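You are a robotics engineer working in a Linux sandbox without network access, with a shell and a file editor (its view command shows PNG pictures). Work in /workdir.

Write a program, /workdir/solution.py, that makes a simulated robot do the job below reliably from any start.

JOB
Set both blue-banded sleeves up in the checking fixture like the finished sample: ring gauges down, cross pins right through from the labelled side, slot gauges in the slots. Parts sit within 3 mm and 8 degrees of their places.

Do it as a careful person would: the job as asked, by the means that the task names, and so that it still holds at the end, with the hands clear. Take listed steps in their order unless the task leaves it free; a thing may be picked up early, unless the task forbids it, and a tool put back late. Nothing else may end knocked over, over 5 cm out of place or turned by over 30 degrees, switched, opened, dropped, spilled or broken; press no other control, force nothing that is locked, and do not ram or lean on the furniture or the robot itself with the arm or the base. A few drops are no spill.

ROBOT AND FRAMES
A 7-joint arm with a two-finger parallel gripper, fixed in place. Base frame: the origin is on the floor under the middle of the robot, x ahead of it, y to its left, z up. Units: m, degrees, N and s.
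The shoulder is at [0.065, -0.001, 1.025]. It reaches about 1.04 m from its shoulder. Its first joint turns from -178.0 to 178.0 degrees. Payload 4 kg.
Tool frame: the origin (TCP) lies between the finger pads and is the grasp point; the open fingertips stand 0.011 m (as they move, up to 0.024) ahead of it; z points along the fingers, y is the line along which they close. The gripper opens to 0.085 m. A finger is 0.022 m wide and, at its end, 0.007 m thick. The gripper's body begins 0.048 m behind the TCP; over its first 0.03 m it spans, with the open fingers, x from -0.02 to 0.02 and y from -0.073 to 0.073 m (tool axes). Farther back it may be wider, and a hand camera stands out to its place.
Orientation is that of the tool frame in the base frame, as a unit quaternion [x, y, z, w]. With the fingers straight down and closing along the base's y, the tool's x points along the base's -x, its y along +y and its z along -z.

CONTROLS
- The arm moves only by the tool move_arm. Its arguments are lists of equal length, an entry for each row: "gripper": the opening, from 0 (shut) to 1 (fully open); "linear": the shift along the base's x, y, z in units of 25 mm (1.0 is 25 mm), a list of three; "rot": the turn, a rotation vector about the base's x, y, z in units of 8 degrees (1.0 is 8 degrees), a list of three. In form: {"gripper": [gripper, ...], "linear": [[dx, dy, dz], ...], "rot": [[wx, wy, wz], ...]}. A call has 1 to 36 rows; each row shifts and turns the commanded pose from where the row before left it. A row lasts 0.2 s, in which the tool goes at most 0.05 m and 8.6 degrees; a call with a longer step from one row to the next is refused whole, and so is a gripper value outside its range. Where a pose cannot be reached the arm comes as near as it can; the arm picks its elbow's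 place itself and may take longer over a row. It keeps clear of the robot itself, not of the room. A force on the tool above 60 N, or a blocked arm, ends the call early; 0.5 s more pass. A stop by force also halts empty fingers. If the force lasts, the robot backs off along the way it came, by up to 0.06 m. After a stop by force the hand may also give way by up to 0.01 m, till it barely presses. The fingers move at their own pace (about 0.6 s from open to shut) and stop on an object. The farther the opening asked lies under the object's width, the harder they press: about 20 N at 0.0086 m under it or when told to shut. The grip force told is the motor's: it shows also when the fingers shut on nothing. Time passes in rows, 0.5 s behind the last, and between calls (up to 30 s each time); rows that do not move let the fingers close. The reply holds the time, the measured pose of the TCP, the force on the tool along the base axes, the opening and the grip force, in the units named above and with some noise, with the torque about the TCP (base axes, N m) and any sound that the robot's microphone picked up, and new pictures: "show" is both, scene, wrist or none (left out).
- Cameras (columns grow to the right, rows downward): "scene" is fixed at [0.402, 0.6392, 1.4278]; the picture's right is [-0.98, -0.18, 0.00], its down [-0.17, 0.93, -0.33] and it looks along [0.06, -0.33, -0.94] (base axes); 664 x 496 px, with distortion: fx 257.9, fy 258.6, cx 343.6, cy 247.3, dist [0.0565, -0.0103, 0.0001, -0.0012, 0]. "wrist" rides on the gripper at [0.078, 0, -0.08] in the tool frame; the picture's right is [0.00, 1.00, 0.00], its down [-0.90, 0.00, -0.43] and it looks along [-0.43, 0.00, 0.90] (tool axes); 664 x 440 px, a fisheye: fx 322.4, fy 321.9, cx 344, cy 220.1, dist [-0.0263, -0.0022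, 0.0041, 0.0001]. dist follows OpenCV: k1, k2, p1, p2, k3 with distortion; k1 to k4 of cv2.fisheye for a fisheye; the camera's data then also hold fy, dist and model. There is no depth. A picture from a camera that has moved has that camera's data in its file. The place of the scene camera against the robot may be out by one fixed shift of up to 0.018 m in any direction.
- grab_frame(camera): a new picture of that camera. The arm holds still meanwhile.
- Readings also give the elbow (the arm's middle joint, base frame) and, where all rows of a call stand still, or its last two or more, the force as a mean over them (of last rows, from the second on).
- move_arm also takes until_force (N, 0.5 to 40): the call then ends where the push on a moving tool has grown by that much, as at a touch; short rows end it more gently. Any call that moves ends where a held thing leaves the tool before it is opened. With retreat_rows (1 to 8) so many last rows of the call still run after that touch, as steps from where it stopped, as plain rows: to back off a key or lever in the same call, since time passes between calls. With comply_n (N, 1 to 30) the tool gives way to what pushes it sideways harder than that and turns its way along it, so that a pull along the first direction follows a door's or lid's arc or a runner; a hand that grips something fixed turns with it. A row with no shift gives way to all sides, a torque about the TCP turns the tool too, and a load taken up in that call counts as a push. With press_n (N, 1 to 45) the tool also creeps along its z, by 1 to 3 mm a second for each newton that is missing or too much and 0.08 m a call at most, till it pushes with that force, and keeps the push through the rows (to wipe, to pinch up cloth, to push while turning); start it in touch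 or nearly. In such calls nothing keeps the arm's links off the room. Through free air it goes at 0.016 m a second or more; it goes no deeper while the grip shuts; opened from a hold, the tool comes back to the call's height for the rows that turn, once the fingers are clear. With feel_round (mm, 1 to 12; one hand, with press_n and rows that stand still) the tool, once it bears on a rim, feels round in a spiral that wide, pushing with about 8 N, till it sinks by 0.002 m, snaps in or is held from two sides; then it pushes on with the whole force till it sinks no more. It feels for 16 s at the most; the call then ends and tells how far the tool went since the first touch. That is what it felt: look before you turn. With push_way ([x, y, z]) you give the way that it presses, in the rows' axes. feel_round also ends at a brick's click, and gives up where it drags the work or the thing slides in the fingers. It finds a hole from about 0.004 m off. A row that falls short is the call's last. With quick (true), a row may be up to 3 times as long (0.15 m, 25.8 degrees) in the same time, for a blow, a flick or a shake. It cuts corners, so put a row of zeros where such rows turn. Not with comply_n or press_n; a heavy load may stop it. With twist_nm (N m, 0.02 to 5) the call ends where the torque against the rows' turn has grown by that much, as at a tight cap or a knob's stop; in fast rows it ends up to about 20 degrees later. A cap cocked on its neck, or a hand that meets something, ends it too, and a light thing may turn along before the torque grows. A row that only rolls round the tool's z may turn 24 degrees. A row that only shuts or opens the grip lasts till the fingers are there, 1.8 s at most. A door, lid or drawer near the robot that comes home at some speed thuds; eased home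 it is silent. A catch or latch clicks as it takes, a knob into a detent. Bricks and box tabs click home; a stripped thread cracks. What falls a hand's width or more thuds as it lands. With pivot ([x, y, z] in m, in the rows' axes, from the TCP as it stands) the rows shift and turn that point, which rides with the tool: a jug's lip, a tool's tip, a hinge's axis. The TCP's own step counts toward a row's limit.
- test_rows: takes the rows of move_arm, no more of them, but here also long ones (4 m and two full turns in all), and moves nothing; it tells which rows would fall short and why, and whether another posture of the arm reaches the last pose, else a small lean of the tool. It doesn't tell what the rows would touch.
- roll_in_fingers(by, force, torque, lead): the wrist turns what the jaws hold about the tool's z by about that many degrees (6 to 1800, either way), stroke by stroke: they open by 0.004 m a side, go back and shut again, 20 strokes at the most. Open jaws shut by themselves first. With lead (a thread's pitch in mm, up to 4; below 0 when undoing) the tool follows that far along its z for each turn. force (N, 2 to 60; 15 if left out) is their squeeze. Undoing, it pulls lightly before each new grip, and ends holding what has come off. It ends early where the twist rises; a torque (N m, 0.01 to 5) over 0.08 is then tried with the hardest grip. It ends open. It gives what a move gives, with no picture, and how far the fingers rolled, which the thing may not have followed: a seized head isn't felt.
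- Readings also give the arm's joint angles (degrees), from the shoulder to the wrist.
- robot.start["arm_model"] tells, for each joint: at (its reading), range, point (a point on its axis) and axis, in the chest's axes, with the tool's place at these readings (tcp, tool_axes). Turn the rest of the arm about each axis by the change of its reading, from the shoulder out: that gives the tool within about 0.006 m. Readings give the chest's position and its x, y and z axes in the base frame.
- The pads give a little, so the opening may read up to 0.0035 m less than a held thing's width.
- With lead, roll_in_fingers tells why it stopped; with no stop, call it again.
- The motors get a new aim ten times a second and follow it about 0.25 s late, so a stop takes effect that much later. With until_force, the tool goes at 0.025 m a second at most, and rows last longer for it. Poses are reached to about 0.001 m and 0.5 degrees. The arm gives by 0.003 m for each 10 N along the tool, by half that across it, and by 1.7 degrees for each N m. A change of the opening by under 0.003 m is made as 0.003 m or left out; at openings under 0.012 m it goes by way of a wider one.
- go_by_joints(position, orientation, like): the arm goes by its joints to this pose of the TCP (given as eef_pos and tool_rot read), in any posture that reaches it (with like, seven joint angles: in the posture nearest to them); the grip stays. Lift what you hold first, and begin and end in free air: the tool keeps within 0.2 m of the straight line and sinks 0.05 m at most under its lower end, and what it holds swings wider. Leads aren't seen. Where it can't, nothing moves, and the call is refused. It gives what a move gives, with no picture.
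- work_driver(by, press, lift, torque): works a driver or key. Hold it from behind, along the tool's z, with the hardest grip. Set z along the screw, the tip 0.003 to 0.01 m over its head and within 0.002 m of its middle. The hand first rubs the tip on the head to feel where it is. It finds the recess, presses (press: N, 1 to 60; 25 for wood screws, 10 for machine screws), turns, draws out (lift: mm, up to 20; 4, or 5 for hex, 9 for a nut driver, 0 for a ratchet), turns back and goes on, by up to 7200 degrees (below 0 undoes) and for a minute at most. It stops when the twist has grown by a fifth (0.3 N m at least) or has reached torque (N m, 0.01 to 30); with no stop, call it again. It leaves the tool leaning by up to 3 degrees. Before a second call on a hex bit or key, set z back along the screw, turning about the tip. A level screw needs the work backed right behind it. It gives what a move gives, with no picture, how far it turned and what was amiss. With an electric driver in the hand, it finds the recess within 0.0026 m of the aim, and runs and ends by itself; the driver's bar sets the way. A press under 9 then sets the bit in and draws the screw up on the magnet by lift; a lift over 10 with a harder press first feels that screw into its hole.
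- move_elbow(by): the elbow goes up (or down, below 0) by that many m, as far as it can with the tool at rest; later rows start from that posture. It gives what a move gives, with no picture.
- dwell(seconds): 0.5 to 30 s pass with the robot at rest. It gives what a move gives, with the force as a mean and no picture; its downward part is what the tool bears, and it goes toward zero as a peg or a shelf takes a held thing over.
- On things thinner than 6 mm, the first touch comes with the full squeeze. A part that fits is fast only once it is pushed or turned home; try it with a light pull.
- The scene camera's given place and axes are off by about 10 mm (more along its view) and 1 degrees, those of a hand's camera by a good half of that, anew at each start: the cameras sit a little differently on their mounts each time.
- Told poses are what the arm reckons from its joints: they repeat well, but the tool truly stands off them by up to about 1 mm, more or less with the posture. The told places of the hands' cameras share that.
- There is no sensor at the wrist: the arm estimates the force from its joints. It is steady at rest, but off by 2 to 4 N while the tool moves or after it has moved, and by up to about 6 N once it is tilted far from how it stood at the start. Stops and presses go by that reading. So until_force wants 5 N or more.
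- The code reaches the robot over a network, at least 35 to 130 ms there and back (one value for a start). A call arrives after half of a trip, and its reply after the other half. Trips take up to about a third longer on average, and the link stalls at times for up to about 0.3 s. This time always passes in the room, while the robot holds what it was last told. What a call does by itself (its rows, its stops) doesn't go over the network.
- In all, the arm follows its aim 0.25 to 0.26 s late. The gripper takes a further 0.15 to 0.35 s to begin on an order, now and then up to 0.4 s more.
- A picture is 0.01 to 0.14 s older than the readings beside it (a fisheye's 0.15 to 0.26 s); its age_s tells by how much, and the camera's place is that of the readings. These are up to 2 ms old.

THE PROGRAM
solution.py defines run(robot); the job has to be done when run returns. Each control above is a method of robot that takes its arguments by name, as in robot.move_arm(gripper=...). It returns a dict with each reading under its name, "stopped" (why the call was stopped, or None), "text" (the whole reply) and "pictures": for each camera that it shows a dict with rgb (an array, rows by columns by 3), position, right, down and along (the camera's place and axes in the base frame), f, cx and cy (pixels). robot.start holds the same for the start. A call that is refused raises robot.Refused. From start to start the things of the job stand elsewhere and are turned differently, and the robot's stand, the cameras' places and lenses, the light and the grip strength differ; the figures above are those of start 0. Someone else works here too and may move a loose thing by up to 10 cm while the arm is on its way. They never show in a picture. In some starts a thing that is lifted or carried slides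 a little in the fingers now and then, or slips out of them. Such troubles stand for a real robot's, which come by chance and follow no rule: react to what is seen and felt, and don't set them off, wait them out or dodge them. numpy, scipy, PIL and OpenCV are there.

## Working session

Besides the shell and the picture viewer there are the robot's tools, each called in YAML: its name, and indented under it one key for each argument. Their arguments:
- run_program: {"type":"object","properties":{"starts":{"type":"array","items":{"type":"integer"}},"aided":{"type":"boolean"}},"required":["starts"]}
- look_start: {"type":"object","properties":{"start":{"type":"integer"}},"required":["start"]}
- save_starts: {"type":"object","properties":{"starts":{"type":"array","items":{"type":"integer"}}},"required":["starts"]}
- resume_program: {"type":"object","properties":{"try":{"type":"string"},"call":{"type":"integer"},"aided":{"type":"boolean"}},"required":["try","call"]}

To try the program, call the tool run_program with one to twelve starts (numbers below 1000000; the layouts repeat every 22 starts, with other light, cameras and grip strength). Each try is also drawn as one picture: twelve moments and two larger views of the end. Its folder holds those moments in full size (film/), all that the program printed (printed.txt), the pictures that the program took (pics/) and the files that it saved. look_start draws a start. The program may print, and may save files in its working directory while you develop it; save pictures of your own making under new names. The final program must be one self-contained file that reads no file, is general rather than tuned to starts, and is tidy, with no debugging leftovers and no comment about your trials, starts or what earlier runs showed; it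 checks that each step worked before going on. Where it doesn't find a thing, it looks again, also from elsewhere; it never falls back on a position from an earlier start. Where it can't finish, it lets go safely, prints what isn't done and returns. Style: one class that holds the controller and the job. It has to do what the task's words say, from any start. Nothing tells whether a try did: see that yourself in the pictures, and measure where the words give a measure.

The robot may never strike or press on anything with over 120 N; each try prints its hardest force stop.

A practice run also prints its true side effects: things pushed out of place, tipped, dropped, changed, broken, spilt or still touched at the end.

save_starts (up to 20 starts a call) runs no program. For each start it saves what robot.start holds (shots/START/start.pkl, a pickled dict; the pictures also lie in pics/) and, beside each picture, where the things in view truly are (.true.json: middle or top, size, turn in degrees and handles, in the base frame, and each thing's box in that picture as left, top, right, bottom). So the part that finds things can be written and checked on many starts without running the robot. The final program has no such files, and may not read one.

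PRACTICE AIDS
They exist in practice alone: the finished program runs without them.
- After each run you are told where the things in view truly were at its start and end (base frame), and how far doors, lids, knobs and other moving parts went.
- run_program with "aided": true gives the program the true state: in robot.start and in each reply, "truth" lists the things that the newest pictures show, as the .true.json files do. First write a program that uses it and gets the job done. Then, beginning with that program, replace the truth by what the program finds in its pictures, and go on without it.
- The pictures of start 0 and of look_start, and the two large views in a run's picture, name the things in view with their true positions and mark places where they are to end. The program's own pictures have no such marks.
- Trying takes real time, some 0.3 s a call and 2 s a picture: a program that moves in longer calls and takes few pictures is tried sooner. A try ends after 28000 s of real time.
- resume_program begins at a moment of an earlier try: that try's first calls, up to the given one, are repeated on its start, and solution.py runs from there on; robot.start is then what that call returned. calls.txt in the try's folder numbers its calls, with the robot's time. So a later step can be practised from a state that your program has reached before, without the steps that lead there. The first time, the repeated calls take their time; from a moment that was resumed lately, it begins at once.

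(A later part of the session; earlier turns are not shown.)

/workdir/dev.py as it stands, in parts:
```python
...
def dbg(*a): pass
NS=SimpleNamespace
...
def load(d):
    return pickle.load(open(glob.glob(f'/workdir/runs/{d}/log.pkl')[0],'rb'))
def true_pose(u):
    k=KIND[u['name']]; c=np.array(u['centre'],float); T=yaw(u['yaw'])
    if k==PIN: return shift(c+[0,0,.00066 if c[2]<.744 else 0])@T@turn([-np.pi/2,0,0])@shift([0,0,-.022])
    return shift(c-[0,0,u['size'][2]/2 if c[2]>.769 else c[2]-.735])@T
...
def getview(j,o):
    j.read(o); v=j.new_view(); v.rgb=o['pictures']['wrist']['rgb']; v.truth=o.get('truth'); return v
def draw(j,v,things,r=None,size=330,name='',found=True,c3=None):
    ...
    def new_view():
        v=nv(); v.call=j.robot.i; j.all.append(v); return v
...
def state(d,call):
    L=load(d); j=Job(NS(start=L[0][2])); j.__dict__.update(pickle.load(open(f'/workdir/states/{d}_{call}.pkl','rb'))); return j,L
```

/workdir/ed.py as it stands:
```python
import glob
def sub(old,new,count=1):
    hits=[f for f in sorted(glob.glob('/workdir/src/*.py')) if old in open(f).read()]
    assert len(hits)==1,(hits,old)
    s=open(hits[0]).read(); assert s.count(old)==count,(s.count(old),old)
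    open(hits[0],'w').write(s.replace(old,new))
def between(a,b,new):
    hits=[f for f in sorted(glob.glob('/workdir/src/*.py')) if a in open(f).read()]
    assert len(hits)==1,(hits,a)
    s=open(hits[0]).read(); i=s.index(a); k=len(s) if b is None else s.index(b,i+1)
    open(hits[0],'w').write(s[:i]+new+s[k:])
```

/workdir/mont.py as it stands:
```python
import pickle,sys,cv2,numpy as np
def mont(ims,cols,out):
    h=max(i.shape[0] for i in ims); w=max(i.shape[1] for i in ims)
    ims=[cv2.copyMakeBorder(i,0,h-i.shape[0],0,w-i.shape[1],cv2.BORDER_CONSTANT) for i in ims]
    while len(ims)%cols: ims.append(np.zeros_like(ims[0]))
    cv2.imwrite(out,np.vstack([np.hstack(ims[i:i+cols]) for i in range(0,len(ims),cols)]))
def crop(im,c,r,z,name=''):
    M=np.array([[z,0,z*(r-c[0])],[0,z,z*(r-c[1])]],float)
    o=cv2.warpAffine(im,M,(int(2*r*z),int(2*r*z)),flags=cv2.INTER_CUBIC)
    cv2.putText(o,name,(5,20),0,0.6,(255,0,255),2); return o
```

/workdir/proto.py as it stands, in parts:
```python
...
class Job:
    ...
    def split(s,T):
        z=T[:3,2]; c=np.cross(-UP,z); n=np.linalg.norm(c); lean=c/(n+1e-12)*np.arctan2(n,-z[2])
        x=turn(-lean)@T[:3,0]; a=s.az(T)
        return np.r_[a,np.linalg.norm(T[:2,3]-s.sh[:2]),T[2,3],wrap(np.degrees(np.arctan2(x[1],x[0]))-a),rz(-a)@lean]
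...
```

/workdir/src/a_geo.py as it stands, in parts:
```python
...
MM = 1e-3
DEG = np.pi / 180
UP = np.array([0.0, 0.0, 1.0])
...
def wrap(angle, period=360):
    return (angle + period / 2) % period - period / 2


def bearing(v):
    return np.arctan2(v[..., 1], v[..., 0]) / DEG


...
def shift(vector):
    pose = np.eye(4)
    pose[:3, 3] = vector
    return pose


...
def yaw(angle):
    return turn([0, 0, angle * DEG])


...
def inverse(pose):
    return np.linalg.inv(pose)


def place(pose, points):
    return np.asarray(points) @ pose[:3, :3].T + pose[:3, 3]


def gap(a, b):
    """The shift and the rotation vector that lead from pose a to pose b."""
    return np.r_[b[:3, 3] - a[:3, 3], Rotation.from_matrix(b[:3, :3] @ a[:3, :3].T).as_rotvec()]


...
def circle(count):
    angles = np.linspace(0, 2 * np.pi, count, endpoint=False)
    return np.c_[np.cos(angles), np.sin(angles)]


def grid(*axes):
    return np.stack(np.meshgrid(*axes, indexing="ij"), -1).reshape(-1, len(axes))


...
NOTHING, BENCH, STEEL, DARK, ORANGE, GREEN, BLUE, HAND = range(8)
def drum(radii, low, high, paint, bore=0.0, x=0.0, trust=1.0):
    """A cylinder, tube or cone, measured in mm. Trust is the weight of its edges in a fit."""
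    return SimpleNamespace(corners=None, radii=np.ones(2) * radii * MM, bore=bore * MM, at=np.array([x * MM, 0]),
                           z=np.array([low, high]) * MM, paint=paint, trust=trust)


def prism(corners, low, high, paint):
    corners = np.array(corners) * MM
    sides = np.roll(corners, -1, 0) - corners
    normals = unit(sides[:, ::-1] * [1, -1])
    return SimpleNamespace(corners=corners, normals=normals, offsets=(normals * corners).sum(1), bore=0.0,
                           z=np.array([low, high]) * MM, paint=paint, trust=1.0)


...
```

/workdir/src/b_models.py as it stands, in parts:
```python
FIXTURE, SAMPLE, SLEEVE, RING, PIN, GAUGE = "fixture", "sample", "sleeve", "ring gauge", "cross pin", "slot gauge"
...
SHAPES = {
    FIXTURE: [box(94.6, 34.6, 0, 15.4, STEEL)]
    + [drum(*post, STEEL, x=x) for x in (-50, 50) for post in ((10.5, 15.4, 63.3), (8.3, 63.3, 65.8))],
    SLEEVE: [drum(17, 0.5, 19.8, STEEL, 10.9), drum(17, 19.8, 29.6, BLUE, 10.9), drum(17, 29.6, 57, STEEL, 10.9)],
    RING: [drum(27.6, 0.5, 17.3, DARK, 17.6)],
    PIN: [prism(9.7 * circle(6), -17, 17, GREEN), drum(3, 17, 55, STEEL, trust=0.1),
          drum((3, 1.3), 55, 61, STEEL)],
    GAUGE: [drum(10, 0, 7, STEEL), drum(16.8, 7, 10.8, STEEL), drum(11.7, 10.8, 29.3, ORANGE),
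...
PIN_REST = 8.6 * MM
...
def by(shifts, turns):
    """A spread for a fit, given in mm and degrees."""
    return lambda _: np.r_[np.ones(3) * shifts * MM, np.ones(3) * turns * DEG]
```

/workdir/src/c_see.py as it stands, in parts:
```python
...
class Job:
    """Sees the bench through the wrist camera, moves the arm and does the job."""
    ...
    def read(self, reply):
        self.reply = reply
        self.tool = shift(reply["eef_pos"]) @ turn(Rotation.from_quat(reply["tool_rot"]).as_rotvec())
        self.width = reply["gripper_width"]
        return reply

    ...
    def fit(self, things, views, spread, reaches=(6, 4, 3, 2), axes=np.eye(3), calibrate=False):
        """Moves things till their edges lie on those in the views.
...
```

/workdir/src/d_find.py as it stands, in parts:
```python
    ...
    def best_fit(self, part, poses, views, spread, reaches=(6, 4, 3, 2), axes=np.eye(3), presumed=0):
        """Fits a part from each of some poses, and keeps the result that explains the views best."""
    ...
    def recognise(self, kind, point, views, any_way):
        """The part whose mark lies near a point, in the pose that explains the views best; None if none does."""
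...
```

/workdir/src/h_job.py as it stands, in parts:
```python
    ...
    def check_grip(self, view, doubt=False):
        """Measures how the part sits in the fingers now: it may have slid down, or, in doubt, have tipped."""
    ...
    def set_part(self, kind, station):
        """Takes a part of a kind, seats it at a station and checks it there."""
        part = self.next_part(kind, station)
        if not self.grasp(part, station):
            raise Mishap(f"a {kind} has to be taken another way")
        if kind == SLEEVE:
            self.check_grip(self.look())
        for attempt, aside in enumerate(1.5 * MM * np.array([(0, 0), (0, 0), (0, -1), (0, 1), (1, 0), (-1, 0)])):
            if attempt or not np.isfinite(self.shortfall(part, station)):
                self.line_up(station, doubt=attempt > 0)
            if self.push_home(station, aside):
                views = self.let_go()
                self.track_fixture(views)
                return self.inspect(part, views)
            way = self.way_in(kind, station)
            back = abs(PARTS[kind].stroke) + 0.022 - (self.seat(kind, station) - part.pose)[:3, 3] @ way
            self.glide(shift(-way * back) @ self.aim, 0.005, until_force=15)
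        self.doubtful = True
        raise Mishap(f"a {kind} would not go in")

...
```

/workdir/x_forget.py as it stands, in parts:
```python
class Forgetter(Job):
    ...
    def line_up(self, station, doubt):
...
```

View /workdir/v/a.png

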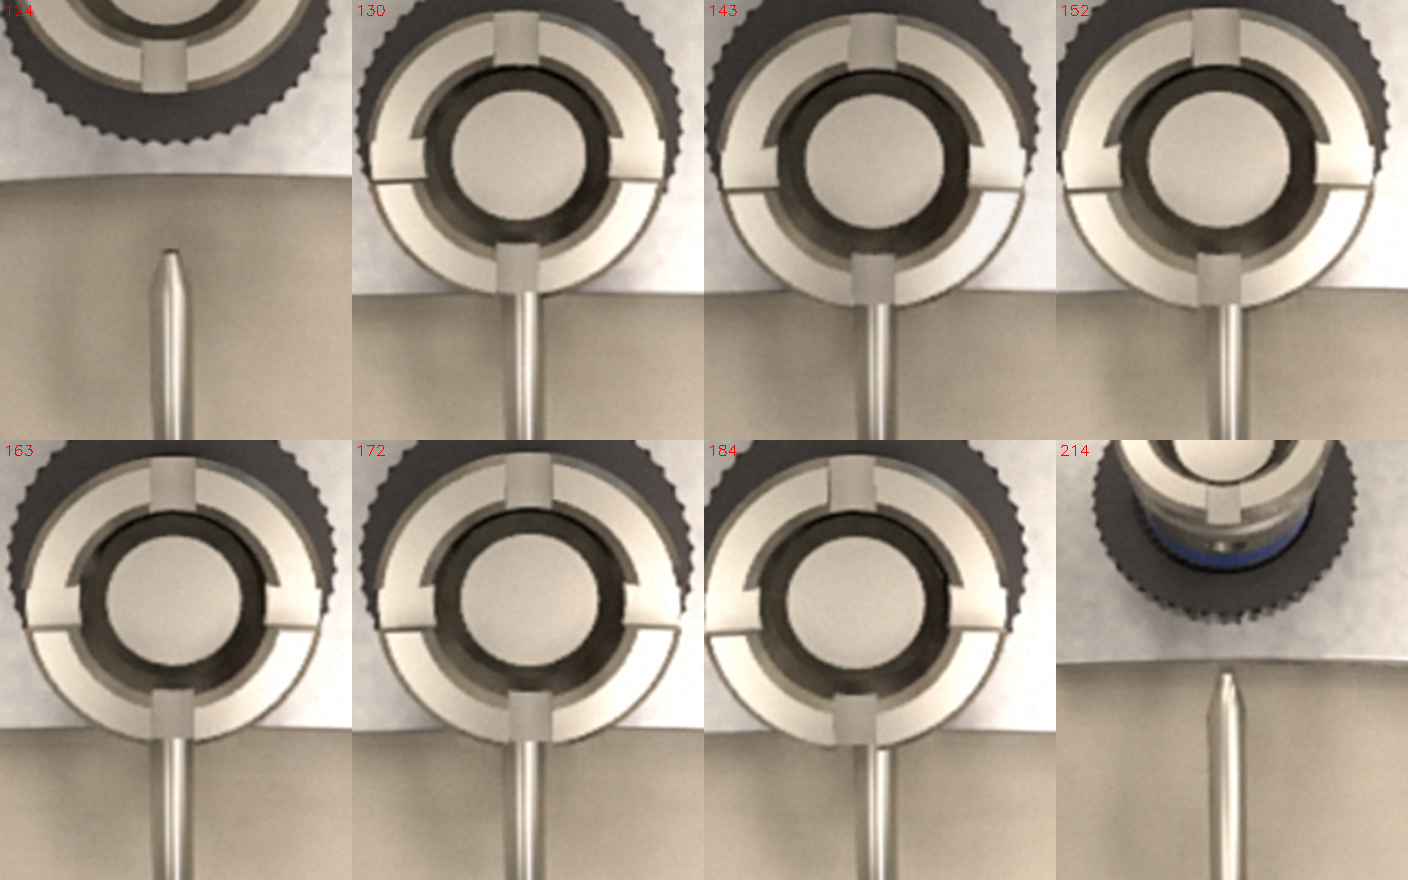

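```bash
cd /workdir && cat > t33.py <<'E'
from dev import *
import json
D='runs/027_start63/pics/'
def cam(n):
    c=json.load(open(D+f'{n:03d}_wrist.json')); c['rgb']=cv2.imread(D+f'{n:03d}_wrist.png')[:,:,::-1].copy(); return c
def pose(c):
    T=np.eye(4); T[:3,:3]=Rotation.from_matrix(np.array([c['right'],c['down'],c['along']]).T).as_matrix(); T[:3,3]=c['position']; return T
S=pickle.load(open('shots/19/start.pkl','rb'))
j=Job(NS(start=S)); told=j.told_mount
print(told[:3,3], (inverse(j.tool)@pose(cam(0)))[:3,3], gap(told,inverse(j.tool)@pose(cam(0))))
j.told_mount=j.mount=told=inverse(j.tool)@pose(cam(0))
def view(n,w=0.085):
    c=cam(n); T=pose(c)@inverse(told)
    j.read(dict(eef_pos=T[:3,3],tool_rot=Rotation.from_matrix(T[:3,:3]).as_quat(),gripper_width=w,pictures={'wrist':c})); return j.new_view()
fx=NS(kind=FIXTURE,pose=shift([.6225,.2265,.735])@yaw(-45)); j.fixture=fx; j.things=[fx]; j.bench=.735
V=[]
for n in (9,14,18,21,24):
    v=view(n); before=fx.pose
    j.best_fit(fx,[before@shift(o) for o in 16*MM*grid((-1,0,1),(-1,0,1),[0])],[v],by(10,(1,1,4)),(12,8,5,3,2))
    v.hints[FIXTURE],fx.pose=fx.pose,before; V.append(v)
    j.fit([fx],V,on_the_level,(10,7,5,3,2),calibrate=True); print(n,j.mount[:3,3]/MM,j.bench,fx.support)
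pickle.dump((j.mount,j.bench,fx.pose),open('v/c63.pkl','wb'))
pin=NS(kind=PIN,pose=None); j.things.append(pin)
v=view(114,0.042); t=true_pose(dict(name='cross pin',centre=[0.479,0.229,0.743],yaw=-180))
j.best_fit(pin,[t],[v],on_the_level,(10,6,4,3,2)); print('hover',pin.pose[:3,3]/MM,pin.support,pin.likeness)
G0=inverse(shift(-0.07*UP)@v.tool)@pin.pose; print('grip',G0[:3,3]/MM,G0[:3,2])
ims=[]
for n in (122,124,130,134,136,143,177):
    v=view(n,0.0185); j.held=pin
    G=G0.copy(); G[1,3]=0
    pin.first_grip=pin.grip=G
    for doubt in (False,True):
        j.check_grip(v,doubt); print(n,doubt,round(pin.support,2),round(pin.likeness,2),'handle z',(pin.pose[2,3]/MM).round(1),'tip z',(place(pin.pose,[0,0,.061])[2]/MM).round(1),gap(G,pin.grip)/([MM]*3+[DEG]*3))
    ims.append(draw(j,v,[pin],r=130,size=440,name=n,c3=place(pin.pose,[0,0,.02])))
cv2.imwrite('v/a.png',np.hstack(ims[:3]))
E
python t33.py
```

```text
[ 0.08  0.   -0.08] [ 0.1  -0.08 -0.12] [ 0.03 -0.08 -0.04 -0.   -0.    0.  ]
9 [ 106.35  -80.5  -118.59] 0.7288805978074007 0.8126762925222281
14 [ 109.83  -78.41 -118.05] 0.7301824870472589 0.8131324108012485
18 [ 113.11  -79.84 -122.  ] 0.7344974795270905 0.8199991058704745
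21 [ 112.58  -79.88 -122.43] 0.7348874989756644 0.8283105898261872
24 [ 112.87  -80.26 -122.28] 0.7347823050728016 0.8482861303891045
hover [479.54 249.86 743.66] 0.7511754949624028 0.7834394904458599
grip [ 27.14 -81.23 -20.03] [1.   0.01 0.  ]Traceback (most recent call last):
  File "/workdir/t33.py", line 33, in <module>
    j.check_grip(v,doubt); print(n,doubt,round(pin.support,2),round(pin.likeness,2),'handle z',(pin.pose[2,3]/MM).round(1),'tip z',(place(pin.pose,[0,0,.061])[2]/MM).round(1),gap(G,pin.grip)/([MM]*3+[DEG]*3))
    ~~~~~~~~~~~~^^^^^^^^^
  File "<string>", line 1253, in check_grip
  File "<string>", line 1252, in check_grip
dev.Mishap: a cross pin has shifted in the fingers
```

View /workdir/v/a.png

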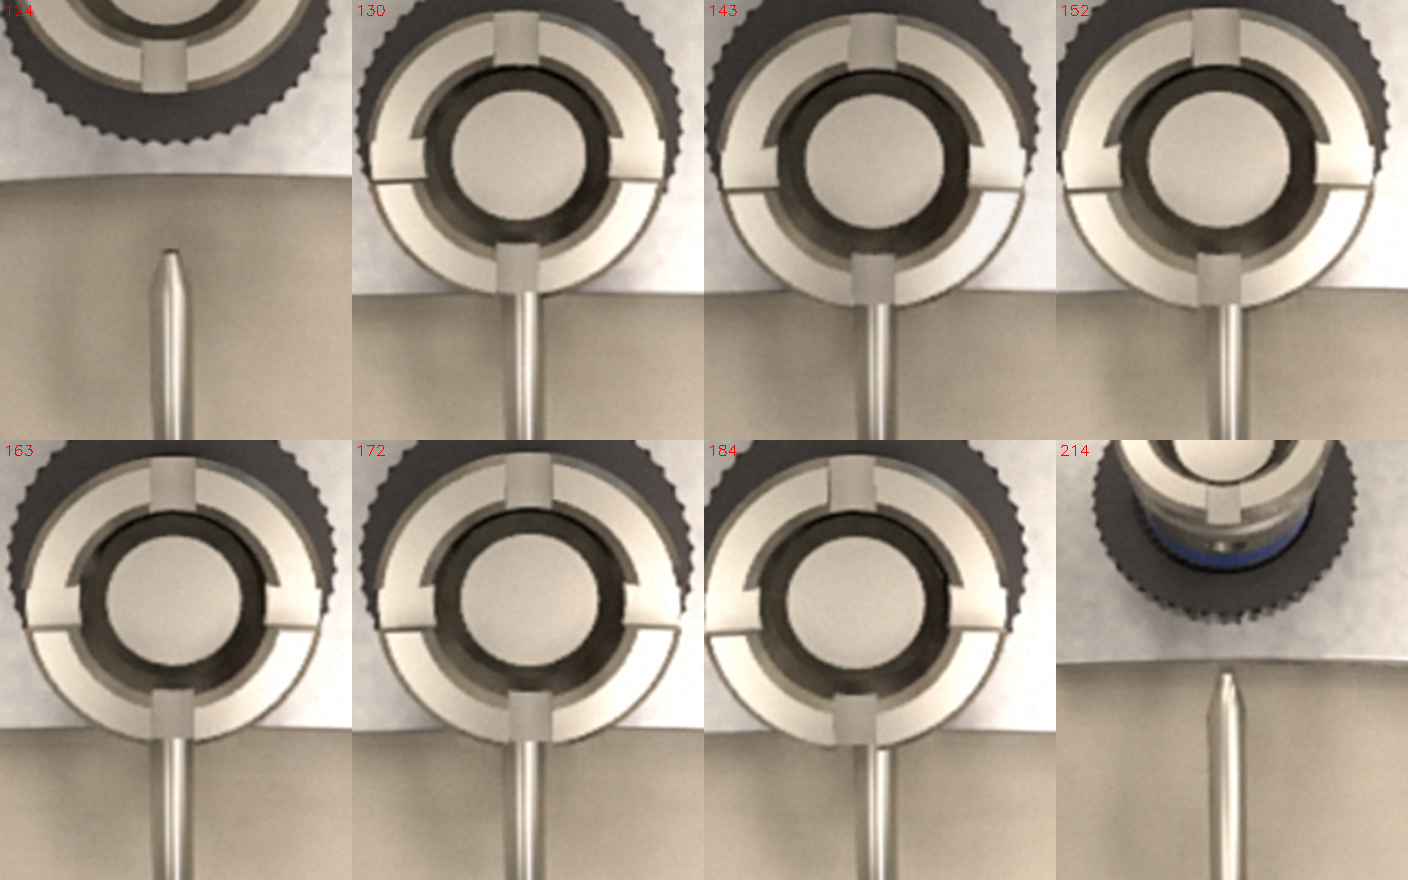

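```bash
cd /workdir && sed -i '/^j.told_mount=j.mount=told/d' t33.py && python t33.py
```

```text
[ 0.08  0.   -0.08] [ 0.1  -0.08 -0.12] [ 0.03 -0.08 -0.04 -0.   -0.    0.  ]
9 [ 79.05   0.9  -82.39] 0.7288805978074006 0.8126762925222281
14 [ 82.52   2.99 -81.85] 0.7301827097698604 0.8135384290480747
18 [ 85.8    1.61 -85.81] 0.734494204057042 0.8201536036842525
21 [ 85.25   1.54 -86.24] 0.7348867587962813 0.8289490889469301
24 [ 85.55   1.15 -86.1 ] 0.7347847683205404 0.8481786565682105
hover [479.54 249.9  743.66] 0.7505083458347651 0.7834394904458599
grip [-0.06  0.04 16.28] [ 1.    0.01 -0.  ]
122 False 0.62 0.76 handle z 834.6 tip z 834.3 [ 0.    0.04 -0.94 -0.01  0.25 -0.12]
122 True 0.67 0.75 handle z 836.3 tip z 841.4 [ 1.11 -0.01 -2.65 -0.    5.29 -0.14]
124 False 0.58 0.76 handle z 787.6 tip z 787.1 [-0.16  0.06 -0.38 -0.01 -0.02 -0.12]
124 True 0.64 0.76 handle z 788.7 tip z 792.4 [ 0.4  -0.   -1.45 -0.    3.97 -0.14]
130 False 0.51 0.75 handle z 787.3 tip z 786.4 [-0.18  0.14 -0.35 -0.01 -0.04  0.  ]
130 True 0.53 0.76 handle z 787.1 tip z 784.1 [-0.48  0.16 -0.13 -0.01 -1.96 -0.02]
134 False 0.61 0.77 handle z 833.7 tip z 833.5 [-0.01  0.01 -0.95 -0.01  0.31 -0.13]
134 True 0.67 0.77 handle z 834.3 tip z 838.0 [ 0.34  0.02 -1.6  -0.    3.88 -0.15]
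136 False 0.57 0.75 handle z 787.5 tip z 785.1 [-0.12  0.02 -0.58 -0.01  0.18 -0.14]
136 True 0.63 0.74 handle z 788.3 tip z 788.6 [ 0.38 -0.   -1.46 -0.02  2.66 -0.18]
143 False 0.55 0.74 handle z 787.1 tip z 784.4 [-0.01  0.11 -0.81 -0.01  0.12 -0.03]
143 True 0.54 0.8 handle z 785.5 tip z 781.0 [-1.13  0.13  0.76 -0.01 -1.61 -0.02]
177 False 0.54 0.76 handle z 787.0 tip z 785.0 [-0.09  0.04 -0.54 -0.01  0.13 -0.11]
177 True 0.56 0.78 handle z 785.5 tip z 783.0 [-1.43  0.09  0.99 -0.01 -0.33 -0.1 ]
```

```bash
cd /workdir && python - <<'E'
s=open('t33.py').read()
s=s[:s.index('ims=[]')]+'''
ims=[]
G=G0.copy(); G[1,3]=0
for n in (122,124,130,136,143,149,152,158,163,169,172,177,184):
    v=view(n,0.0185); j.held=pin
    pin.first_grip=pin.grip=G
    pin.pose=v.tool@G
    j.fit([fx],[v],by((2,2,0),(0,0,2)),(10,6,4,3,2))
    seat=fx.pose@shift([-0.05,0,0.016+0.037])
    T=inverse(seat)@v.tool@G
    print(n,'as gripped: tip',(place(T,[0,0,.061])/MM).round(1),'handle',(T[:3,3]/MM).round(1),round(fx.support,2))
    if n in (122,124,136): ims.append(draw(j,v,[pin],r=110,size=660,name=n,c3=place(pin.pose,[0,0,.02])))
cv2.imwrite('v/a.png',np.hstack(ims[:2]))
'''
open('t34.py','w').write(s)
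E
python t34.py | tail -13
```

```text
122 as gripped: tip [ -0.  -39.1  45.3] handle [  -0.7 -100.1   45.9] 0.7
124 as gripped: tip [  0.1 -39.8  -1.1] handle [  -0.7 -100.8   -0.5] 0.63
130 as gripped: tip [  0.3 -15.1  -1.7] handle [ -0.1 -76.1  -0.8] 0.69
136 as gripped: tip [  0.2 -40.   -3.4] handle [  -0.2 -101.    -0.9] 0.61
143 as gripped: tip [ -0.  -15.2  -4.3] handle [ -0.4 -76.1  -1.5] 0.65
149 as gripped: tip [  0.5 -39.5  -3.5] handle [   0.1 -100.5   -0.7] 0.61
152 as gripped: tip [  0.7 -15.8  -6.2] handle [  0.1 -76.8  -3.1] 0.65
158 as gripped: tip [  0.5 -39.5  -3.8] handle [  -0.1 -100.4   -1.1] 0.63
163 as gripped: tip [ -0.4 -14.9  -1.7] handle [ -0.5 -75.9   1.3] 0.66
169 as gripped: tip [  0.3 -39.7  -3.7] handle [  -0.3 -100.7   -1.4] 0.63
172 as gripped: tip [ -1.  -15.3  -3.9] handle [ -1.6 -76.2  -1. ] 0.66
177 as gripped: tip [  0.2 -39.5  -3.5] handle [   0.2 -100.4   -1.3] 0.63
184 as gripped: tip [  2.1 -15.   -3.8] handle [  1.7 -75.9  -1. ] 0.66
```

View /workdir/v/a.png

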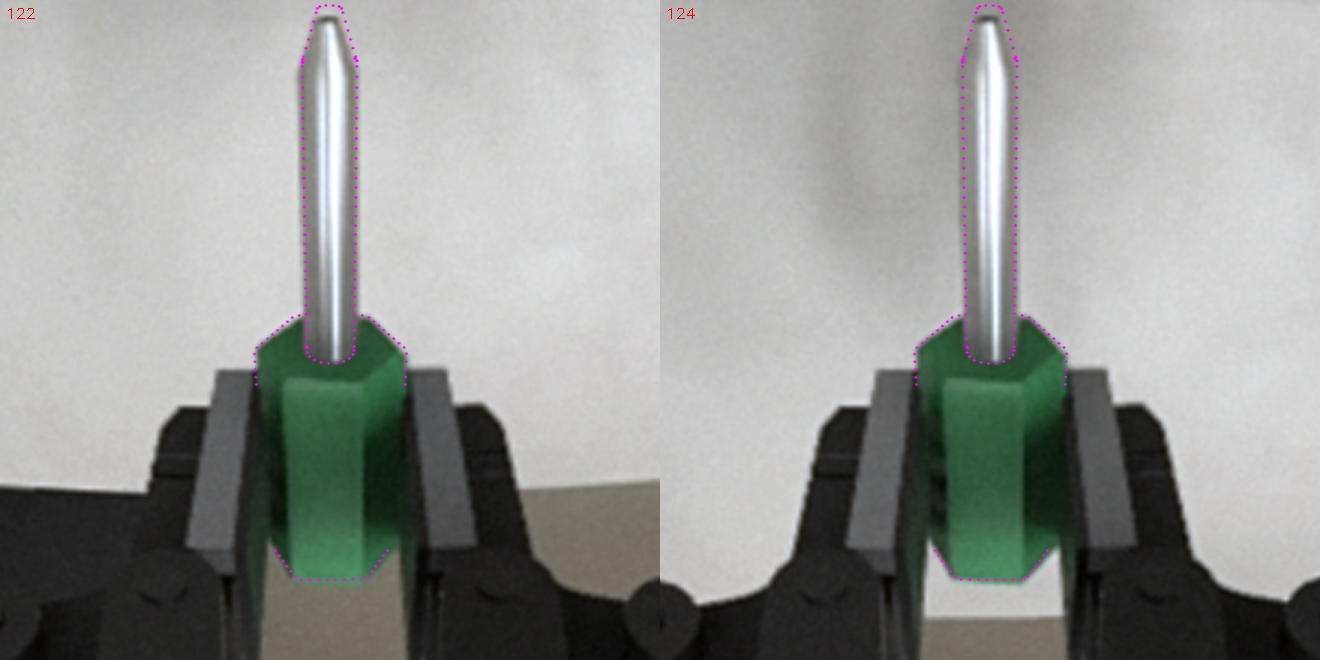

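```bash
cd /workdir && cat > t35.py <<'E'
from dev import *
import re
data=[]
for d in '023_start44 023_start48 023_start49 023_start52 023_start57 023_start59'.split():
    j,L=state(d,29); j.things=[j.fixture]; j.held=None
    lines=open(f'runs/{d}/dbg.txt').read().splitlines()
    for k,l in enumerate(lines):
        if 'hover cross pin' in l and 'shut' in lines[k+1]:
            call=lambda l:int(l[1:].split()[0])
            v=getview(j,L[call(l)][2])
            p=v.tool[:3,3]+v.tool[:3,2]*0.016; p[2]=j.bench+PIN_REST
            pin=j.recognise(PIN,p,[v],False)
            if pin is None: continue
            j.read(L[call(lines[k+1])][2])
            across = bearing(j.tool[:3, 1] @ pin.pose[:3, :3]); lying_pose=pin.pose
            pose = pin.pose @ yaw(wrap(across - 30 * (j.width < 18.5 * MM), 60))
            G=inverse(j.tool)@pose; G[1,3]=0
            rest=[]
            for m in lines[k+2:]:
                if 'hover' in m or 'TROUBLE' in m or 'inspect' in m: break
                rest.append(m)
            calls=[call(m) for m in rest if 'grip cross' in m]
            pushes=[m.split('pushed')[1].split(']')[0] for m in rest if 'pushed' in m]
            data.append((d,j.mount,j.bench,v,lying_pose,G,[(getview(j,L[c][2]),j.width) for c in calls[:2]],pushes))
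pickle.dump(data,open('v/pins.pkl','wb'))
E
cat > t36.py <<'E'
from dev import *
data=pickle.load(open('v/pins.pkl','rb'))
j=Job(NS(start=pickle.load(open('shots/19/start.pkl','rb'))))
ims=[]
for d,mount,bench,hv,lp,G,views,pushes in data:
    j.mount,j.bench=mount,bench; out=[]
    pin=NS(kind=PIN,pose=lp); j.things=[pin]
    ims.append(draw(j,hv,[pin],r=14,size=140,name='',c3=place(pin.pose,[0,0,.058])))
    for v,w in views:
        j.tool,j.width,j.held=v.tool,w,pin
        pin.first_grip=pin.grip=G; z0=place(v.tool@G,[0,0,.061])[2]
        pin.pose=v.tool@G
        if len(out)==0: ims.append(draw(j,v,[pin],r=20,size=140,name='',c3=place(pin.pose,[0,0,.058])))
        for doubt in (False,True):
            j.check_grip(v,doubt); out.append((place(pin.pose,[0,0,.061])[2]-z0)/MM)
    print(d,G[:3,2].round(2),G[:3,3]/MM,np.array(out).round(1),len(pushes),pushes[:2])
ims+= [ims[0]*0]*(-len(ims)%10)
cv2.imwrite('v/a.png',np.vstack([np.hstack(ims[i:i+10]) for i in range(0,len(ims),10)]))
E
python t35.py && python t36.py
```

```text
023_start44 [ 1.   -0.01 -0.  ] [ 0.27  0.   15.95] [-0.1 -1.8 -0.2  2.4] 1 [' [-0.19  0.17 -0.26']
023_start44 [ 1. -0. -0.] [ 0.01  0.   16.55] [0.8 4.1 0.4 0.2] 1 [' [0.23 0.14 0.28']
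023_start48 [ 1.   -0.    0.01] [-0.41  0.   16.11] [ 0.2  3.7 -0.2 -0.1] 1 [' [-0.01 -0.16 -0.95']
023_start48 [1. 0. 0.] [ 0.57  0.   16.71] [0.4 4.7 0.7 4.1] 1 [' [ 0.24  0.43 -0.12']
023_start49 [ 1. -0. -0.] [ 0.32  0.   17.12] [0.7 3.1 0.  3.1] 1 [' [-0.09 -0.1  -0.43']
023_start49 [ 1. -0. -0.] [-0.23  0.   16.12] [0.4 1.8 0.3 3.7] 1 [' [-0.49  0.07 -0.68']
023_start52 [1. 0. 0.] [ 0.43  0.   17.19] [ 0.3 -2.2  0.2 -1.9] 1 [' [-0.25 -0.02 -0.68']
023_start52 [ 1.    0.   -0.01] [ 0.33  0.   16.58] [ 0.  -0.2  0.2 -6.9] 1 [' [-0.4  -0.19 -0.33']
023_start57 [ 1.  0. -0.] [ 0.03  0.   15.96] [0.  4.  0.5 4.9] 1 [' [-0.04 -0.08  0.54']
023_start57 [ 1.  0. -0.] [ 0.52  0.   16.06] [0.2 3.7 0.2 2.7] 1 [' [ 0.41  0.27 -0.27']
023_start59 [ 1.    0.01 -0.  ] [-0.13  0.   16.57] [ 0.4 -1.4  0.  -2. ] 1 [' [-0.11  0.17 -0.13']
023_start59 [ 1.    0.01 -0.  ] [-0.69  0.   16.98] [1.2 6.  1.3 3.6] 1 [' [-0.3  -0.1   0.11']
```

View /workdir/v/a.png

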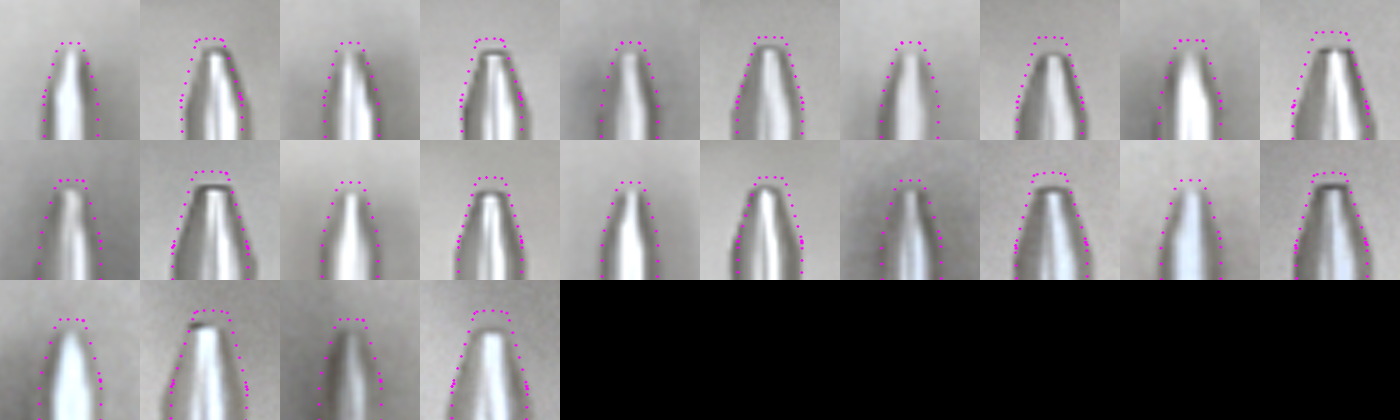

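```bash
cd /workdir && cat > t37.py <<'E'
from dev import *
data=pickle.load(open('v/pins.pkl','rb'))
j=Job(NS(start=pickle.load(open('shots/19/start.pkl','rb'))))
def model(p):
    R,lo,hi,c,t,r=p
    SHAPES[PIN][:]=[prism(R*circle(6),lo,hi,GREEN),drum(3,hi,c,STEEL,trust=0.1),drum((3,r),c,t,STEEL)]
def score(p,verbose=False):
    model(p); S=[];Z=[]
    for d,mount,bench,hv,lp,G,views,pushes in data:
        j.mount,j.bench=mount,bench
        pin=NS(kind=PIN,pose=lp); j.things=[pin]
        j.fit([pin],[hv],on_the_level,(4,3,2)); s=[pin.support]
        G2=G@inverse(lp)@pin.pose; G2[1,3]=0
        for v,w in views:
            pin.pose=v.tool@G2; z0=place(pin.pose,[0,0,.06])[2]
            j.fit([pin],[v],by((0.4,1,2),(0.3,1,0.3)),(5,3,2),yaw(bearing(v.tool[:3,1])-90)[:3,:3]); s.append(pin.support); Z.append((place(pin.pose,[0,0,.06])[2]-z0)/MM)
        S.append(s)
    S=np.mean(S,0)
    if verbose: print(np.array(p),S.round(3),'dz',np.mean(Z).round(2),np.std(Z).round(2))
    return S.sum()
p=np.array([9.7,-17,17,55,61,1.3]); best=score(p,True)
for rnd in range(2):
  for i,st in ((4,-0.5),(3,-0.5),(1,-0.25),(2,0.25),(0,0.1),(5,0.15)):
    for sgn in (1,-1):
        moved=False
        while True:
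            q=p.copy(); q[i]+=sgn*st/(rnd+1); s=score(q)
            if s<=best+0.001: break
            p,best,moved=q,s,True
        if moved: break
    score(p,True)
E
time python t37.py
```

```text
[  9.7 -17.   17.   55.   61.    1.3] [0.69 0.64 0.61] dz 0.36 0.37
[  9.7 -17.   17.   55.   60.    1.3] [0.7  0.68 0.64] dz 0.38 0.38
[  9.7 -17.   17.   55.   60.    1.3] [0.7  0.68 0.64] dz 0.38 0.38
[  9.7  -17.25  17.    55.    60.     1.3 ] [0.7  0.68 0.65] dz 0.44 0.36
[  9.7  -17.25  17.    55.    60.     1.3 ] [0.7  0.68 0.65] dz 0.44 0.36
[  9.7  -17.25  17.    55.    60.     1.3 ] [0.7  0.68 0.65] dz 0.44 0.36
[  9.7  -17.25  17.    55.    60.     1.3 ] [0.7  0.68 0.65] dz 0.44 0.36
[  9.7  -17.25  17.    55.    60.     1.3 ] [0.7  0.68 0.65] dz 0.44 0.36
[  9.7  -17.25  17.    55.    60.     1.3 ] [0.7  0.68 0.65] dz 0.44 0.36
[  9.7  -17.25  17.    55.    60.     1.3 ] [0.7  0.68 0.65] dz 0.44 0.36
[  9.7  -17.25  17.    55.    60.     1.3 ] [0.7  0.68 0.65] dz 0.44 0.36
[  9.65 -17.25  17.    55.    60.     1.3 ] [0.7  0.68 0.65] dz 0.44 0.36
[  9.65 -17.25  17.    55.    60.     1.3 ] [0.7  0.68 0.65] dz 0.44 0.36
real	1m8.464s
user	1m8.375s
sys	0m0.256s
```

```bash
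cd /workdir && python - <<'E'
from ed import *
sub("drum((3, 1.3), 55, 61, STEEL)","drum((3, 1.3), 55, 60, STEEL)")
E
python t36.py | cut -c1-90; python t33.py | tail -14; grep -h "pushed" -B0 runs/02[0-3]*/dbg.txt | wc -l
python - <<'E'
import glob,re
# how the pin's pushes went in logged runs
for f in sorted(glob.glob('/workdir/runs/0[12]*/dbg.txt')):
    kind=None; seq=[]; out=[]
    for l in open(f):
        if '] plan ' in l:
            if len(seq)>1: out.append((kind,seq))
            kind=l.split('plan ')[1].split()[0]; seq=[]
        if '] pushed' in l:
            seq.append(round(float(re.findall(r'-?\d+\.\d*',l.split('pushed')[1])[2])))
    if len(seq)>1: out.append((kind,seq))
    if out: print(f.split('/')[3],out)
E
```

```text
023_start44 [ 1.   -0.01 -0.  ] [ 0.27  0.   15.95] [0.2 0.4 0.4 0.8] 1 [' [-0.19  0.17 -0
023_start44 [ 1. -0. -0.] [ 0.01  0.   16.55] [0.8 1.1 0.7 0.3] 1 [' [0.23 0.14 0.28']
023_start48 [ 1.   -0.    0.01] [-0.41  0.   16.11] [ 0.3  3.6 -0.2 -1.3] 1 [' [-0.01 -0.1
023_start48 [1. 0. 0.] [ 0.57  0.   16.71] [0.8 4.9 0.7 4.2] 1 [' [ 0.24  0.43 -0.12']
023_start49 [ 1. -0. -0.] [ 0.32  0.   17.12] [ 0.7 -0.9  0.3  2.1] 1 [' [-0.09 -0.1  -0.4
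023_start49 [ 1. -0. -0.] [-0.23  0.   16.12] [0.4 4.5 0.3 3.7] 1 [' [-0.49  0.07 -0.68']
023_start52 [1. 0. 0.] [ 0.43  0.   17.19] [ 1.  -1.9  0.9 -1.7] 1 [' [-0.25 -0.02 -0.68']
023_start52 [ 1.    0.   -0.01] [ 0.33  0.   16.58] [0.  0.1 0.2 0.5] 1 [' [-0.4  -0.19 -0
023_start57 [ 1.  0. -0.] [ 0.03  0.   15.96] [0.3 2.5 0.5 3. ] 1 [' [-0.04 -0.08  0.54']
023_start57 [ 1.  0. -0.] [ 0.52  0.   16.06] [ 0.2 -1.3  0.2  2.7] 1 [' [ 0.41  0.27 -0.2
023_start59 [ 1.    0.01 -0.  ] [-0.13  0.   16.57] [ 0.1 -1.5 -0.2 -2. ] 1 [' [-0.11  0.1
023_start59 [ 1.    0.01 -0.  ] [-0.69  0.   16.98] [1.2 6.  0.9 3.7] 1 [' [-0.3  -0.1   0
122 False 0.65 0.76 handle z 834.7 tip z 834.3 [ 0.04 -0.01 -1.   -0.01  0.19 -0.17]
122 True 0.67 0.76 handle z 834.7 tip z 834.8 [ 0.1   0.05 -1.02 -0.03  0.6  -0.28]
124 False 0.62 0.75 handle z 787.9 tip z 787.4 [-0.04  0.02 -0.62 -0.01  0.03 -0.16]
124 True 0.64 0.75 handle z 788.1 tip z 787.8 [ 0.03  0.06 -0.8  -0.03  0.27 -0.29]
130 False 0.49 0.75 handle z 787.3 tip z 786.4 [-0.18  0.14 -0.39 -0.01 -0.05  0.  ]
130 True 0.5 0.76 handle z 787.5 tip z 783.6 [ 0.01  0.18 -0.53 -0.   -2.86 -0.01]
134 False 0.65 0.76 handle z 833.5 tip z 833.1 [-0.06 -0.02 -0.78 -0.01  0.09 -0.18]
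134 True 0.65 0.76 handle z 833.6 tip z 833.6 [ 0.01  0.04 -0.9  -0.02  0.4  -0.29]
136 False 0.61 0.74 handle z 787.5 tip z 785.0 [-0.05 -0.03 -0.65 -0.01  0.02 -0.16]
136 True 0.61 0.76 handle z 787.5 tip z 786.5 [-0.23  0.03 -0.65 -0.03  1.35 -0.3 ]
143 False 0.54 0.74 handle z 787.1 tip z 784.5 [-0.04  0.11 -0.81 -0.01  0.19 -0.03]
143 True 0.57 0.77 handle z 787.6 tip z 788.8 [ 0.24  0.03 -1.4  -0.    3.68 -0.11]
177 False 0.57 0.76 handle z 787.4 tip z 785.3 [ 0.03 -0.05 -0.88 -0.01  0.16 -0.14]
177 True 0.57 0.78 handle z 786.8 tip z 782.8 [-0.39 -0.   -0.27 -0.02 -1.68 -0.15]
397
012_start13 [('slot', [7, 6, 7, 6, 5, 6])]
018_start18 [('sleeve', [1, 1, 32, 1, 1, 1]), ('sleeve', [0, 0])]
018_start19 [('sleeve', [0, 1, 7]), ('sleeve', [1, 1, 23])]
018_start6 [('sleeve', [0, 1])]
020_start23 [('sleeve', [36, 0]), ('ring', [50, 50, 55, 55, 56, 57])]
021_start24 [('cross', [-40, -39, -41, -41, -41, -41]), ('cross', [-35, -41, -11, -5, 0])]
022_start7 [('slot', [4, 4])]
023_start44 [('sleeve', [-3, 48, 49, 48, 1])]
023_start47 [('slot', [4, 5, 4, 5, 4])]
```

```bash
cd /workdir && python - <<'E'
from ed import *
sub('''                self.line_up(station, doubt=attempt > 0)
''','''                # From above, a slight tip of a pin can't be told, so the sideways steps have to make up for it.
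                self.line_up(station, doubt=attempt > 0 and kind != PIN)
''')
E
grep -n "pushed" runs/023_start47/dbg.txt | tail -7 | cut -c1-60; awk '/plan slot/{n++} n>=1' runs/023_start47/dbg.txt | grep -v -E "look|track" | sed -e 's/stopped in row \([0-9]*\).*got/r\1/' -e 's/\(\.[0-9][0-9]\)[0-9]*/\1/g' -e 's/  */ /g' | awk '/twist/{printf "%s ", $4; next} {print}' | cut -c1-260 | head -70
```

```text
113:[126 278s] pushed [ 0.07 -0.12 -0.07] [-1.6, -1.7, 2.1]
125:[144 308s] pushed [-0.19  0.45  3.68] [0.8, -1.6, 2.8]
146:[164 339s] pushed [0.08 0.08 4.55] [-0.9, -1.7, 3.0]
163:[179 363s] pushed [-0.12  0.01  4.07] [0.8, -0.7, 1.9]
176:[193 388s] pushed [-0.29  0.13  5.43] [-1.5, -0.9, 3.8]
187:[203 408s] pushed [-0.68  0.15  4.12] [-1.2, -1.8, 4.3]
204:[223 441s] pushed [-0.01  0.2   0.01] [-0.8, -1.6, 4.8]
[131 285s] plan slot gauge 0.0 0.5 open 0.04 0.02 lean 0.0 heading 58.0
[133 290s] hover slot gauge [0.84 0.89] [ 0.16 -0.36 -0. -0. -0. -0. ]
[137 297s] shut 0.02 22.1 [ 0.32 -0.11 -0.07]
[139 301s] grip slot gauge [0.66 0.74] [ 0.13 0.2 -0.18 0.01 -0.11 0. ] 0.02
[144 308s] stopped r8 [0.19 0.45 6.68]
[144 308s] pushed [-0.19 0.45 3.68] [0.8, -1.6, 2.8]
[145 309s] grip slot gauge [0.6 0.76] [ 0.24 0.2 -0.35 0.01 -0.21 0. ] 0.02
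[145 309s] short 3.84
0.0 0.0 0.0 0.0 0.0 0.09 0.09 0.09 3.00 [156 319s] grip slot gauge [0.58 0.78] [ 0.24 0.21 -0.36 0.01 -0.16 -0. ] 0.02
[156 319s] short 2.15
[159 325s] grip slot gauge [0.67 0.79] [2.02 0.33 0.47 0.02 7.53 0. ] 0.02
[161 334s] grip slot gauge [0.56 0.72] [2.03 0.18 0.29 0.02 7.39 0. ] 0.02
[164 339s] stopped r8 [0.11 0. 7.55]
[164 339s] pushed [0.08 0.08 4.55] [-0.9, -1.7, 3.0]
[165 340s] grip slot gauge [0.68 0.75] [2.05 0.16 0.24 0.02 7.22 0. ] 0.02
[165 340s] short 4.59
-0.09 0.0 0.0 0.09 3.19 [172 346s] grip slot gauge [0.71 0.84] [2.03 0.25 0.15 0.03 7.11 0. ] 0.02
[172 346s] short 2.19
[175 350s] grip slot gauge [0.7 0.83] [ 0.42 0.18 -0.41 0.01 0.32 -0. ] 0.02
[177 358s] grip slot gauge [0.68 0.79] [ 0.45 0.24 -0.37 0.02 0.33 -0. ] 0.02
[179 363s] stopped r9 [-0.08 0.09 7.07]
[179 363s] pushed [-0.12 0.01 4.07] [0.8, -0.7, 1.9]
[180 364s] grip slot gauge [0.67 0.8 ] [ 0.51 0.17 -0.46 0.03 0.28 -0. ] 0.02
[180 364s] short 4.25
3.09 [183 368s] grip slot gauge [0.62 0.8 ] [ 0.48 0.23 -0.43 0.03 0.33 -0. ] 0.02
[183 368s] short 2.12
[186 372s] grip slot gauge [0.68 0.78] [1.99 0.29 0.36 0.02 7.32 0. ] 0.02
[188 380s] grip slot gauge [0.57 0.74] [2.04 0.23 0.1 0.02 7.13 0. ] 0.02
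[193 388s] stopped r8 [-0.11 0.3 8.43]
[193 388s] pushed [-0.29 0.13 5.43] [-1.5, -0.9, 3.8]
[194 388s] grip slot gauge [0.65 0.71] [ 2.12 0.18 -0.01 0.02 6.91 0. ] 0.02
[194 388s] short inf
[197 393s] grip slot gauge [0.58 0.73] [ 1.98 0.18 -0.1 0.03 6.37 0.01] 0.02
[199 398s] grip slot gauge [0.65 0.82] [ 0.15 0.27 -0.24 0.01 -0.12 0. ] 0.02
[201 404s] grip slot gauge [0.65 0.79] [ 0.24 0.24 -0.32 0.01 -0.18 0. ] 0.02
[203 408s] stopped r8 [-0.37 0.59 7.12]
[203 408s] pushed [-0.68 0.15 4.12] [-1.2, -1.8, 4.3]
[204 409s] grip slot gauge [0.63 0.8 ] [ 0.23 0.26 -0.34 0.01 -0.15 -0. ] 0.02
[204 409s] short 4.03
0.69 2.49 3.59 [209 414s] grip slot gauge [0.59 0.79] [ 0.08 0.25 -0.11 0.01 -0.09 0. ] 0.02
[209 414s] short 0.21
[213 419s] inspect slot gauge [0.8 0.92] [('left', array([ 0.89, -0.49, -0.09, -0.28, 0.15, -13.75]))]
[213 419s] plan slot gauge 0.0 0.4 open 0.04 0.02 lean 0.0 heading 20.0
[215 425s] hover slot gauge [0.83 0.92] [-0.29 0.01 -0. -0. 0. 0. ]
[219 432s] shut 0.02 21.5 [0.26 0.57 0.03]
[221 436s] grip slot gauge [0.65 0.78] [ 0.16 0.26 -0.01 0.02 -0.18 0. ] 0.02
[223 441s] pushed [-0.01 0.2 0.01] [-0.8, -1.6, 4.8]
[224 442s] grip slot gauge [0.57 0.78] [ 0.25 0.28 -0.17 0.03 -0.26 0. ] 0.02
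[224 442s] short 0.07
[228 448s] inspect slot gauge [0.78 0.92] [('right', array([ 0.11, 0.19, 0.19, -0.24, -0. , 45.03]))]
[232 459s] inspect ring gauge [0.84 0.97] [('left', array([ 0.09, 0.04, 0.19, -0.1 , -0.21, 45.15]))]
[232 459s] inspect ring gauge [0.85 0.95] [('right', array([-0.47, 0.72, 0.66, 0.08, 0.22, 44.91]))]
[232 459s] inspect cross pin [0.7 0.93] [('left', array([-0.2 , -1.06, -0.55, -0.49, -0.1 , -0.26]))]
[232 459s] inspect cross pin [0.7 0.9] [('right', array([-0.66, -0.62, -0.7 , -0.37, 0.1 , 0. ]))]
[232 459s] inspect slot gauge [0.83 0.97] [('left', array([ 0.84, -0.23, 0.1 , -0.09, 0.31, -13.75]))]
[232 459s] inspect slot gauge [0.78 0.89] [('right', array([-0.12, 0.2 , 0.29, -0.16, -0.1 , 45.03]))]
```

```bash
cd /workdir && cat > t38.py <<'E'
from dev import *
L=load('023_start47')
for i in [*range(152,157),*range(169,173),*range(180,184),*range(204,210)]:
    n,kw,o=L[i]; print(i,np.array(kw['linear']).sum(0)*25,np.array(kw['rot']).sum(0)*8,kw.get('press_n'),np.array(o['eef_pos'])*1000,o['force'],o['stopped'])
print(L[154][2]['text'][:600])
E
python t38.py; grep -h -A3 twist runs/02[0-3]*/dbg.txt | awk '/twist/{last=$4} /short/{print last,$4}' | sed 's/\(\.[0-9]\)[0-9]*/\1/g' | tr '\n' ';'
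```

```text
152 [ 0.02 -0.02  0.  ] [0. 0. 4.] 7 [517.2 473.2 840.7] [0.8, -1.6, 3.8] None
153 [ 0.02 -0.01  0.  ] [0. 0. 4.] 7 [517.4 473.1 840.7] [-0.4, -2.0, 6.6] None
154 [ 0.02 -0.01  0.  ] [0. 0. 4.] 7 [516.5 472.4 837.8] [-0.2, -0.2, -0.1] None
155 [-0. -0.  0.] [-0.  0. -1.] None [516.7 472.5 839.1] [-0.4, -1.5, -1.0] None
156 [0. 0. 0.] [0. 0. 0.] None [516.7 472.6 839.1] [-0.3, -1.5, -1.0] None
169 [0.19 0.   0.  ] [ 0. -0.  4.] 7 [516.8 470.4 842. ] [-0.7, -2.8, 5.2] None
170 [0.17 0.01 0.  ] [-0. -0.  4.] 7 [516.8 469.7 838.9] [-1.0, -3.3, 1.4] None
171 [-0.05 -0.01  0.  ] [-0. -0. -1.] None [516.4 470.4 839.5] [-1.6, -2.5, 0.8] None
172 [0. 0. 0.] [0. 0. 0.] None [516.4 470.4 839.6] [-1.3, -2.6, 0.7] None
180 [0. 0. 0.] [0. 0. 0.] None [515.4 472.  841.1] [0.9, -0.6, 1.4] None
181 [ 0.   -0.02  0.  ] [ 0. -0.  4.] 7 [515.4 472.  838. ] [1.2, 1.2, 0.0] None
182 [-0.    0.01  0.  ] [-0. -0. -1.] None [515.6 472.1 838.6] [-0.7, -0.4, -0.4] None
183 [0. 0. 0.] [0. 0. 0.] None [515.7 472.2 839. ] [-0.7, -0.7, -0.4] None
204 [0. 0. 0.] [0. 0. 0.] None [517.1 472.1 841. ] [-1.3, -0.3, 3.0] None
205 [-0.03 -0.    0.  ] [ 0. -0.  4.] 7 [516.8 472.4 840.3] [0.3, 0.1, 2.2] None
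206 [ 0. -0.  0.] [-0. -0. -1.] 7 [516.8 472.3 838.5] [-0.9, -0.5, -0.8] None
207 [0.01 0.   0.  ] [ 0.  0. -1.] 7 [516.9 472.2 837.4] [0.9, -1.1, 4.1] None
208 [0. 0. 0.] [ 0.  0. -1.] None [516.9 472.2 837.4] [-0.4, -0.6, 4.2] None
209 [0. 0. 0.] [0. 0. 0.] None [516.9 472.2 837.4] [0.0, -0.6, 4.5] None
time_s: 316.8
eef_pos: [0.5165, 0.4724, 0.8378]
tool_rot: [0.688, 0.725, -0.003, -0.004]
force: [-0.2, -0.2, -0.1]
ft_torque: [0.02, -0.14, 0.01]
gripper_width: 0.024
grip_force: 21.8
joint angles: [38.5, 60.3, -20.6, 48.7, 18.2, 73.7, 38.6]
elbow: [0.3488, 0.2219, 1.2349]
joints allow a turn about the tool's z of: [240.0, -150.0]
chest position: [-0.0001, -0.0001, 1.0248]
chest axes: [[1.0, 0.0, 0.0], [0.0, 1.0, 0.0], [0.0, 0.0, 1.0]]
3.7 -2.2;4.0 0.6;4.0 -0.0;3.7 -0.6;3.7 1.0;3.5 0.4;3.7 0.2;3.9 0.2;3.7 0.2;3.4 1.7;4.0 0.2;4.1 -0.2;3.5 -0.1;3.3 2.1;3.4 1.4;4.0 -0.5;3.4 1.2;3.4 1.4;3.0 2.1;3.1 2.1;3.0 2.1;3.5 0.2;4.0 0.0;4.1 -2.1;3.9 0.2;3.8 0.2;3.7 -0.9;4.0 -0.4;4.2 -0.1;4.1 -0.3;3.9 0.0;4.4 -0.1;3.8 0.3;3.6 0.1;
```

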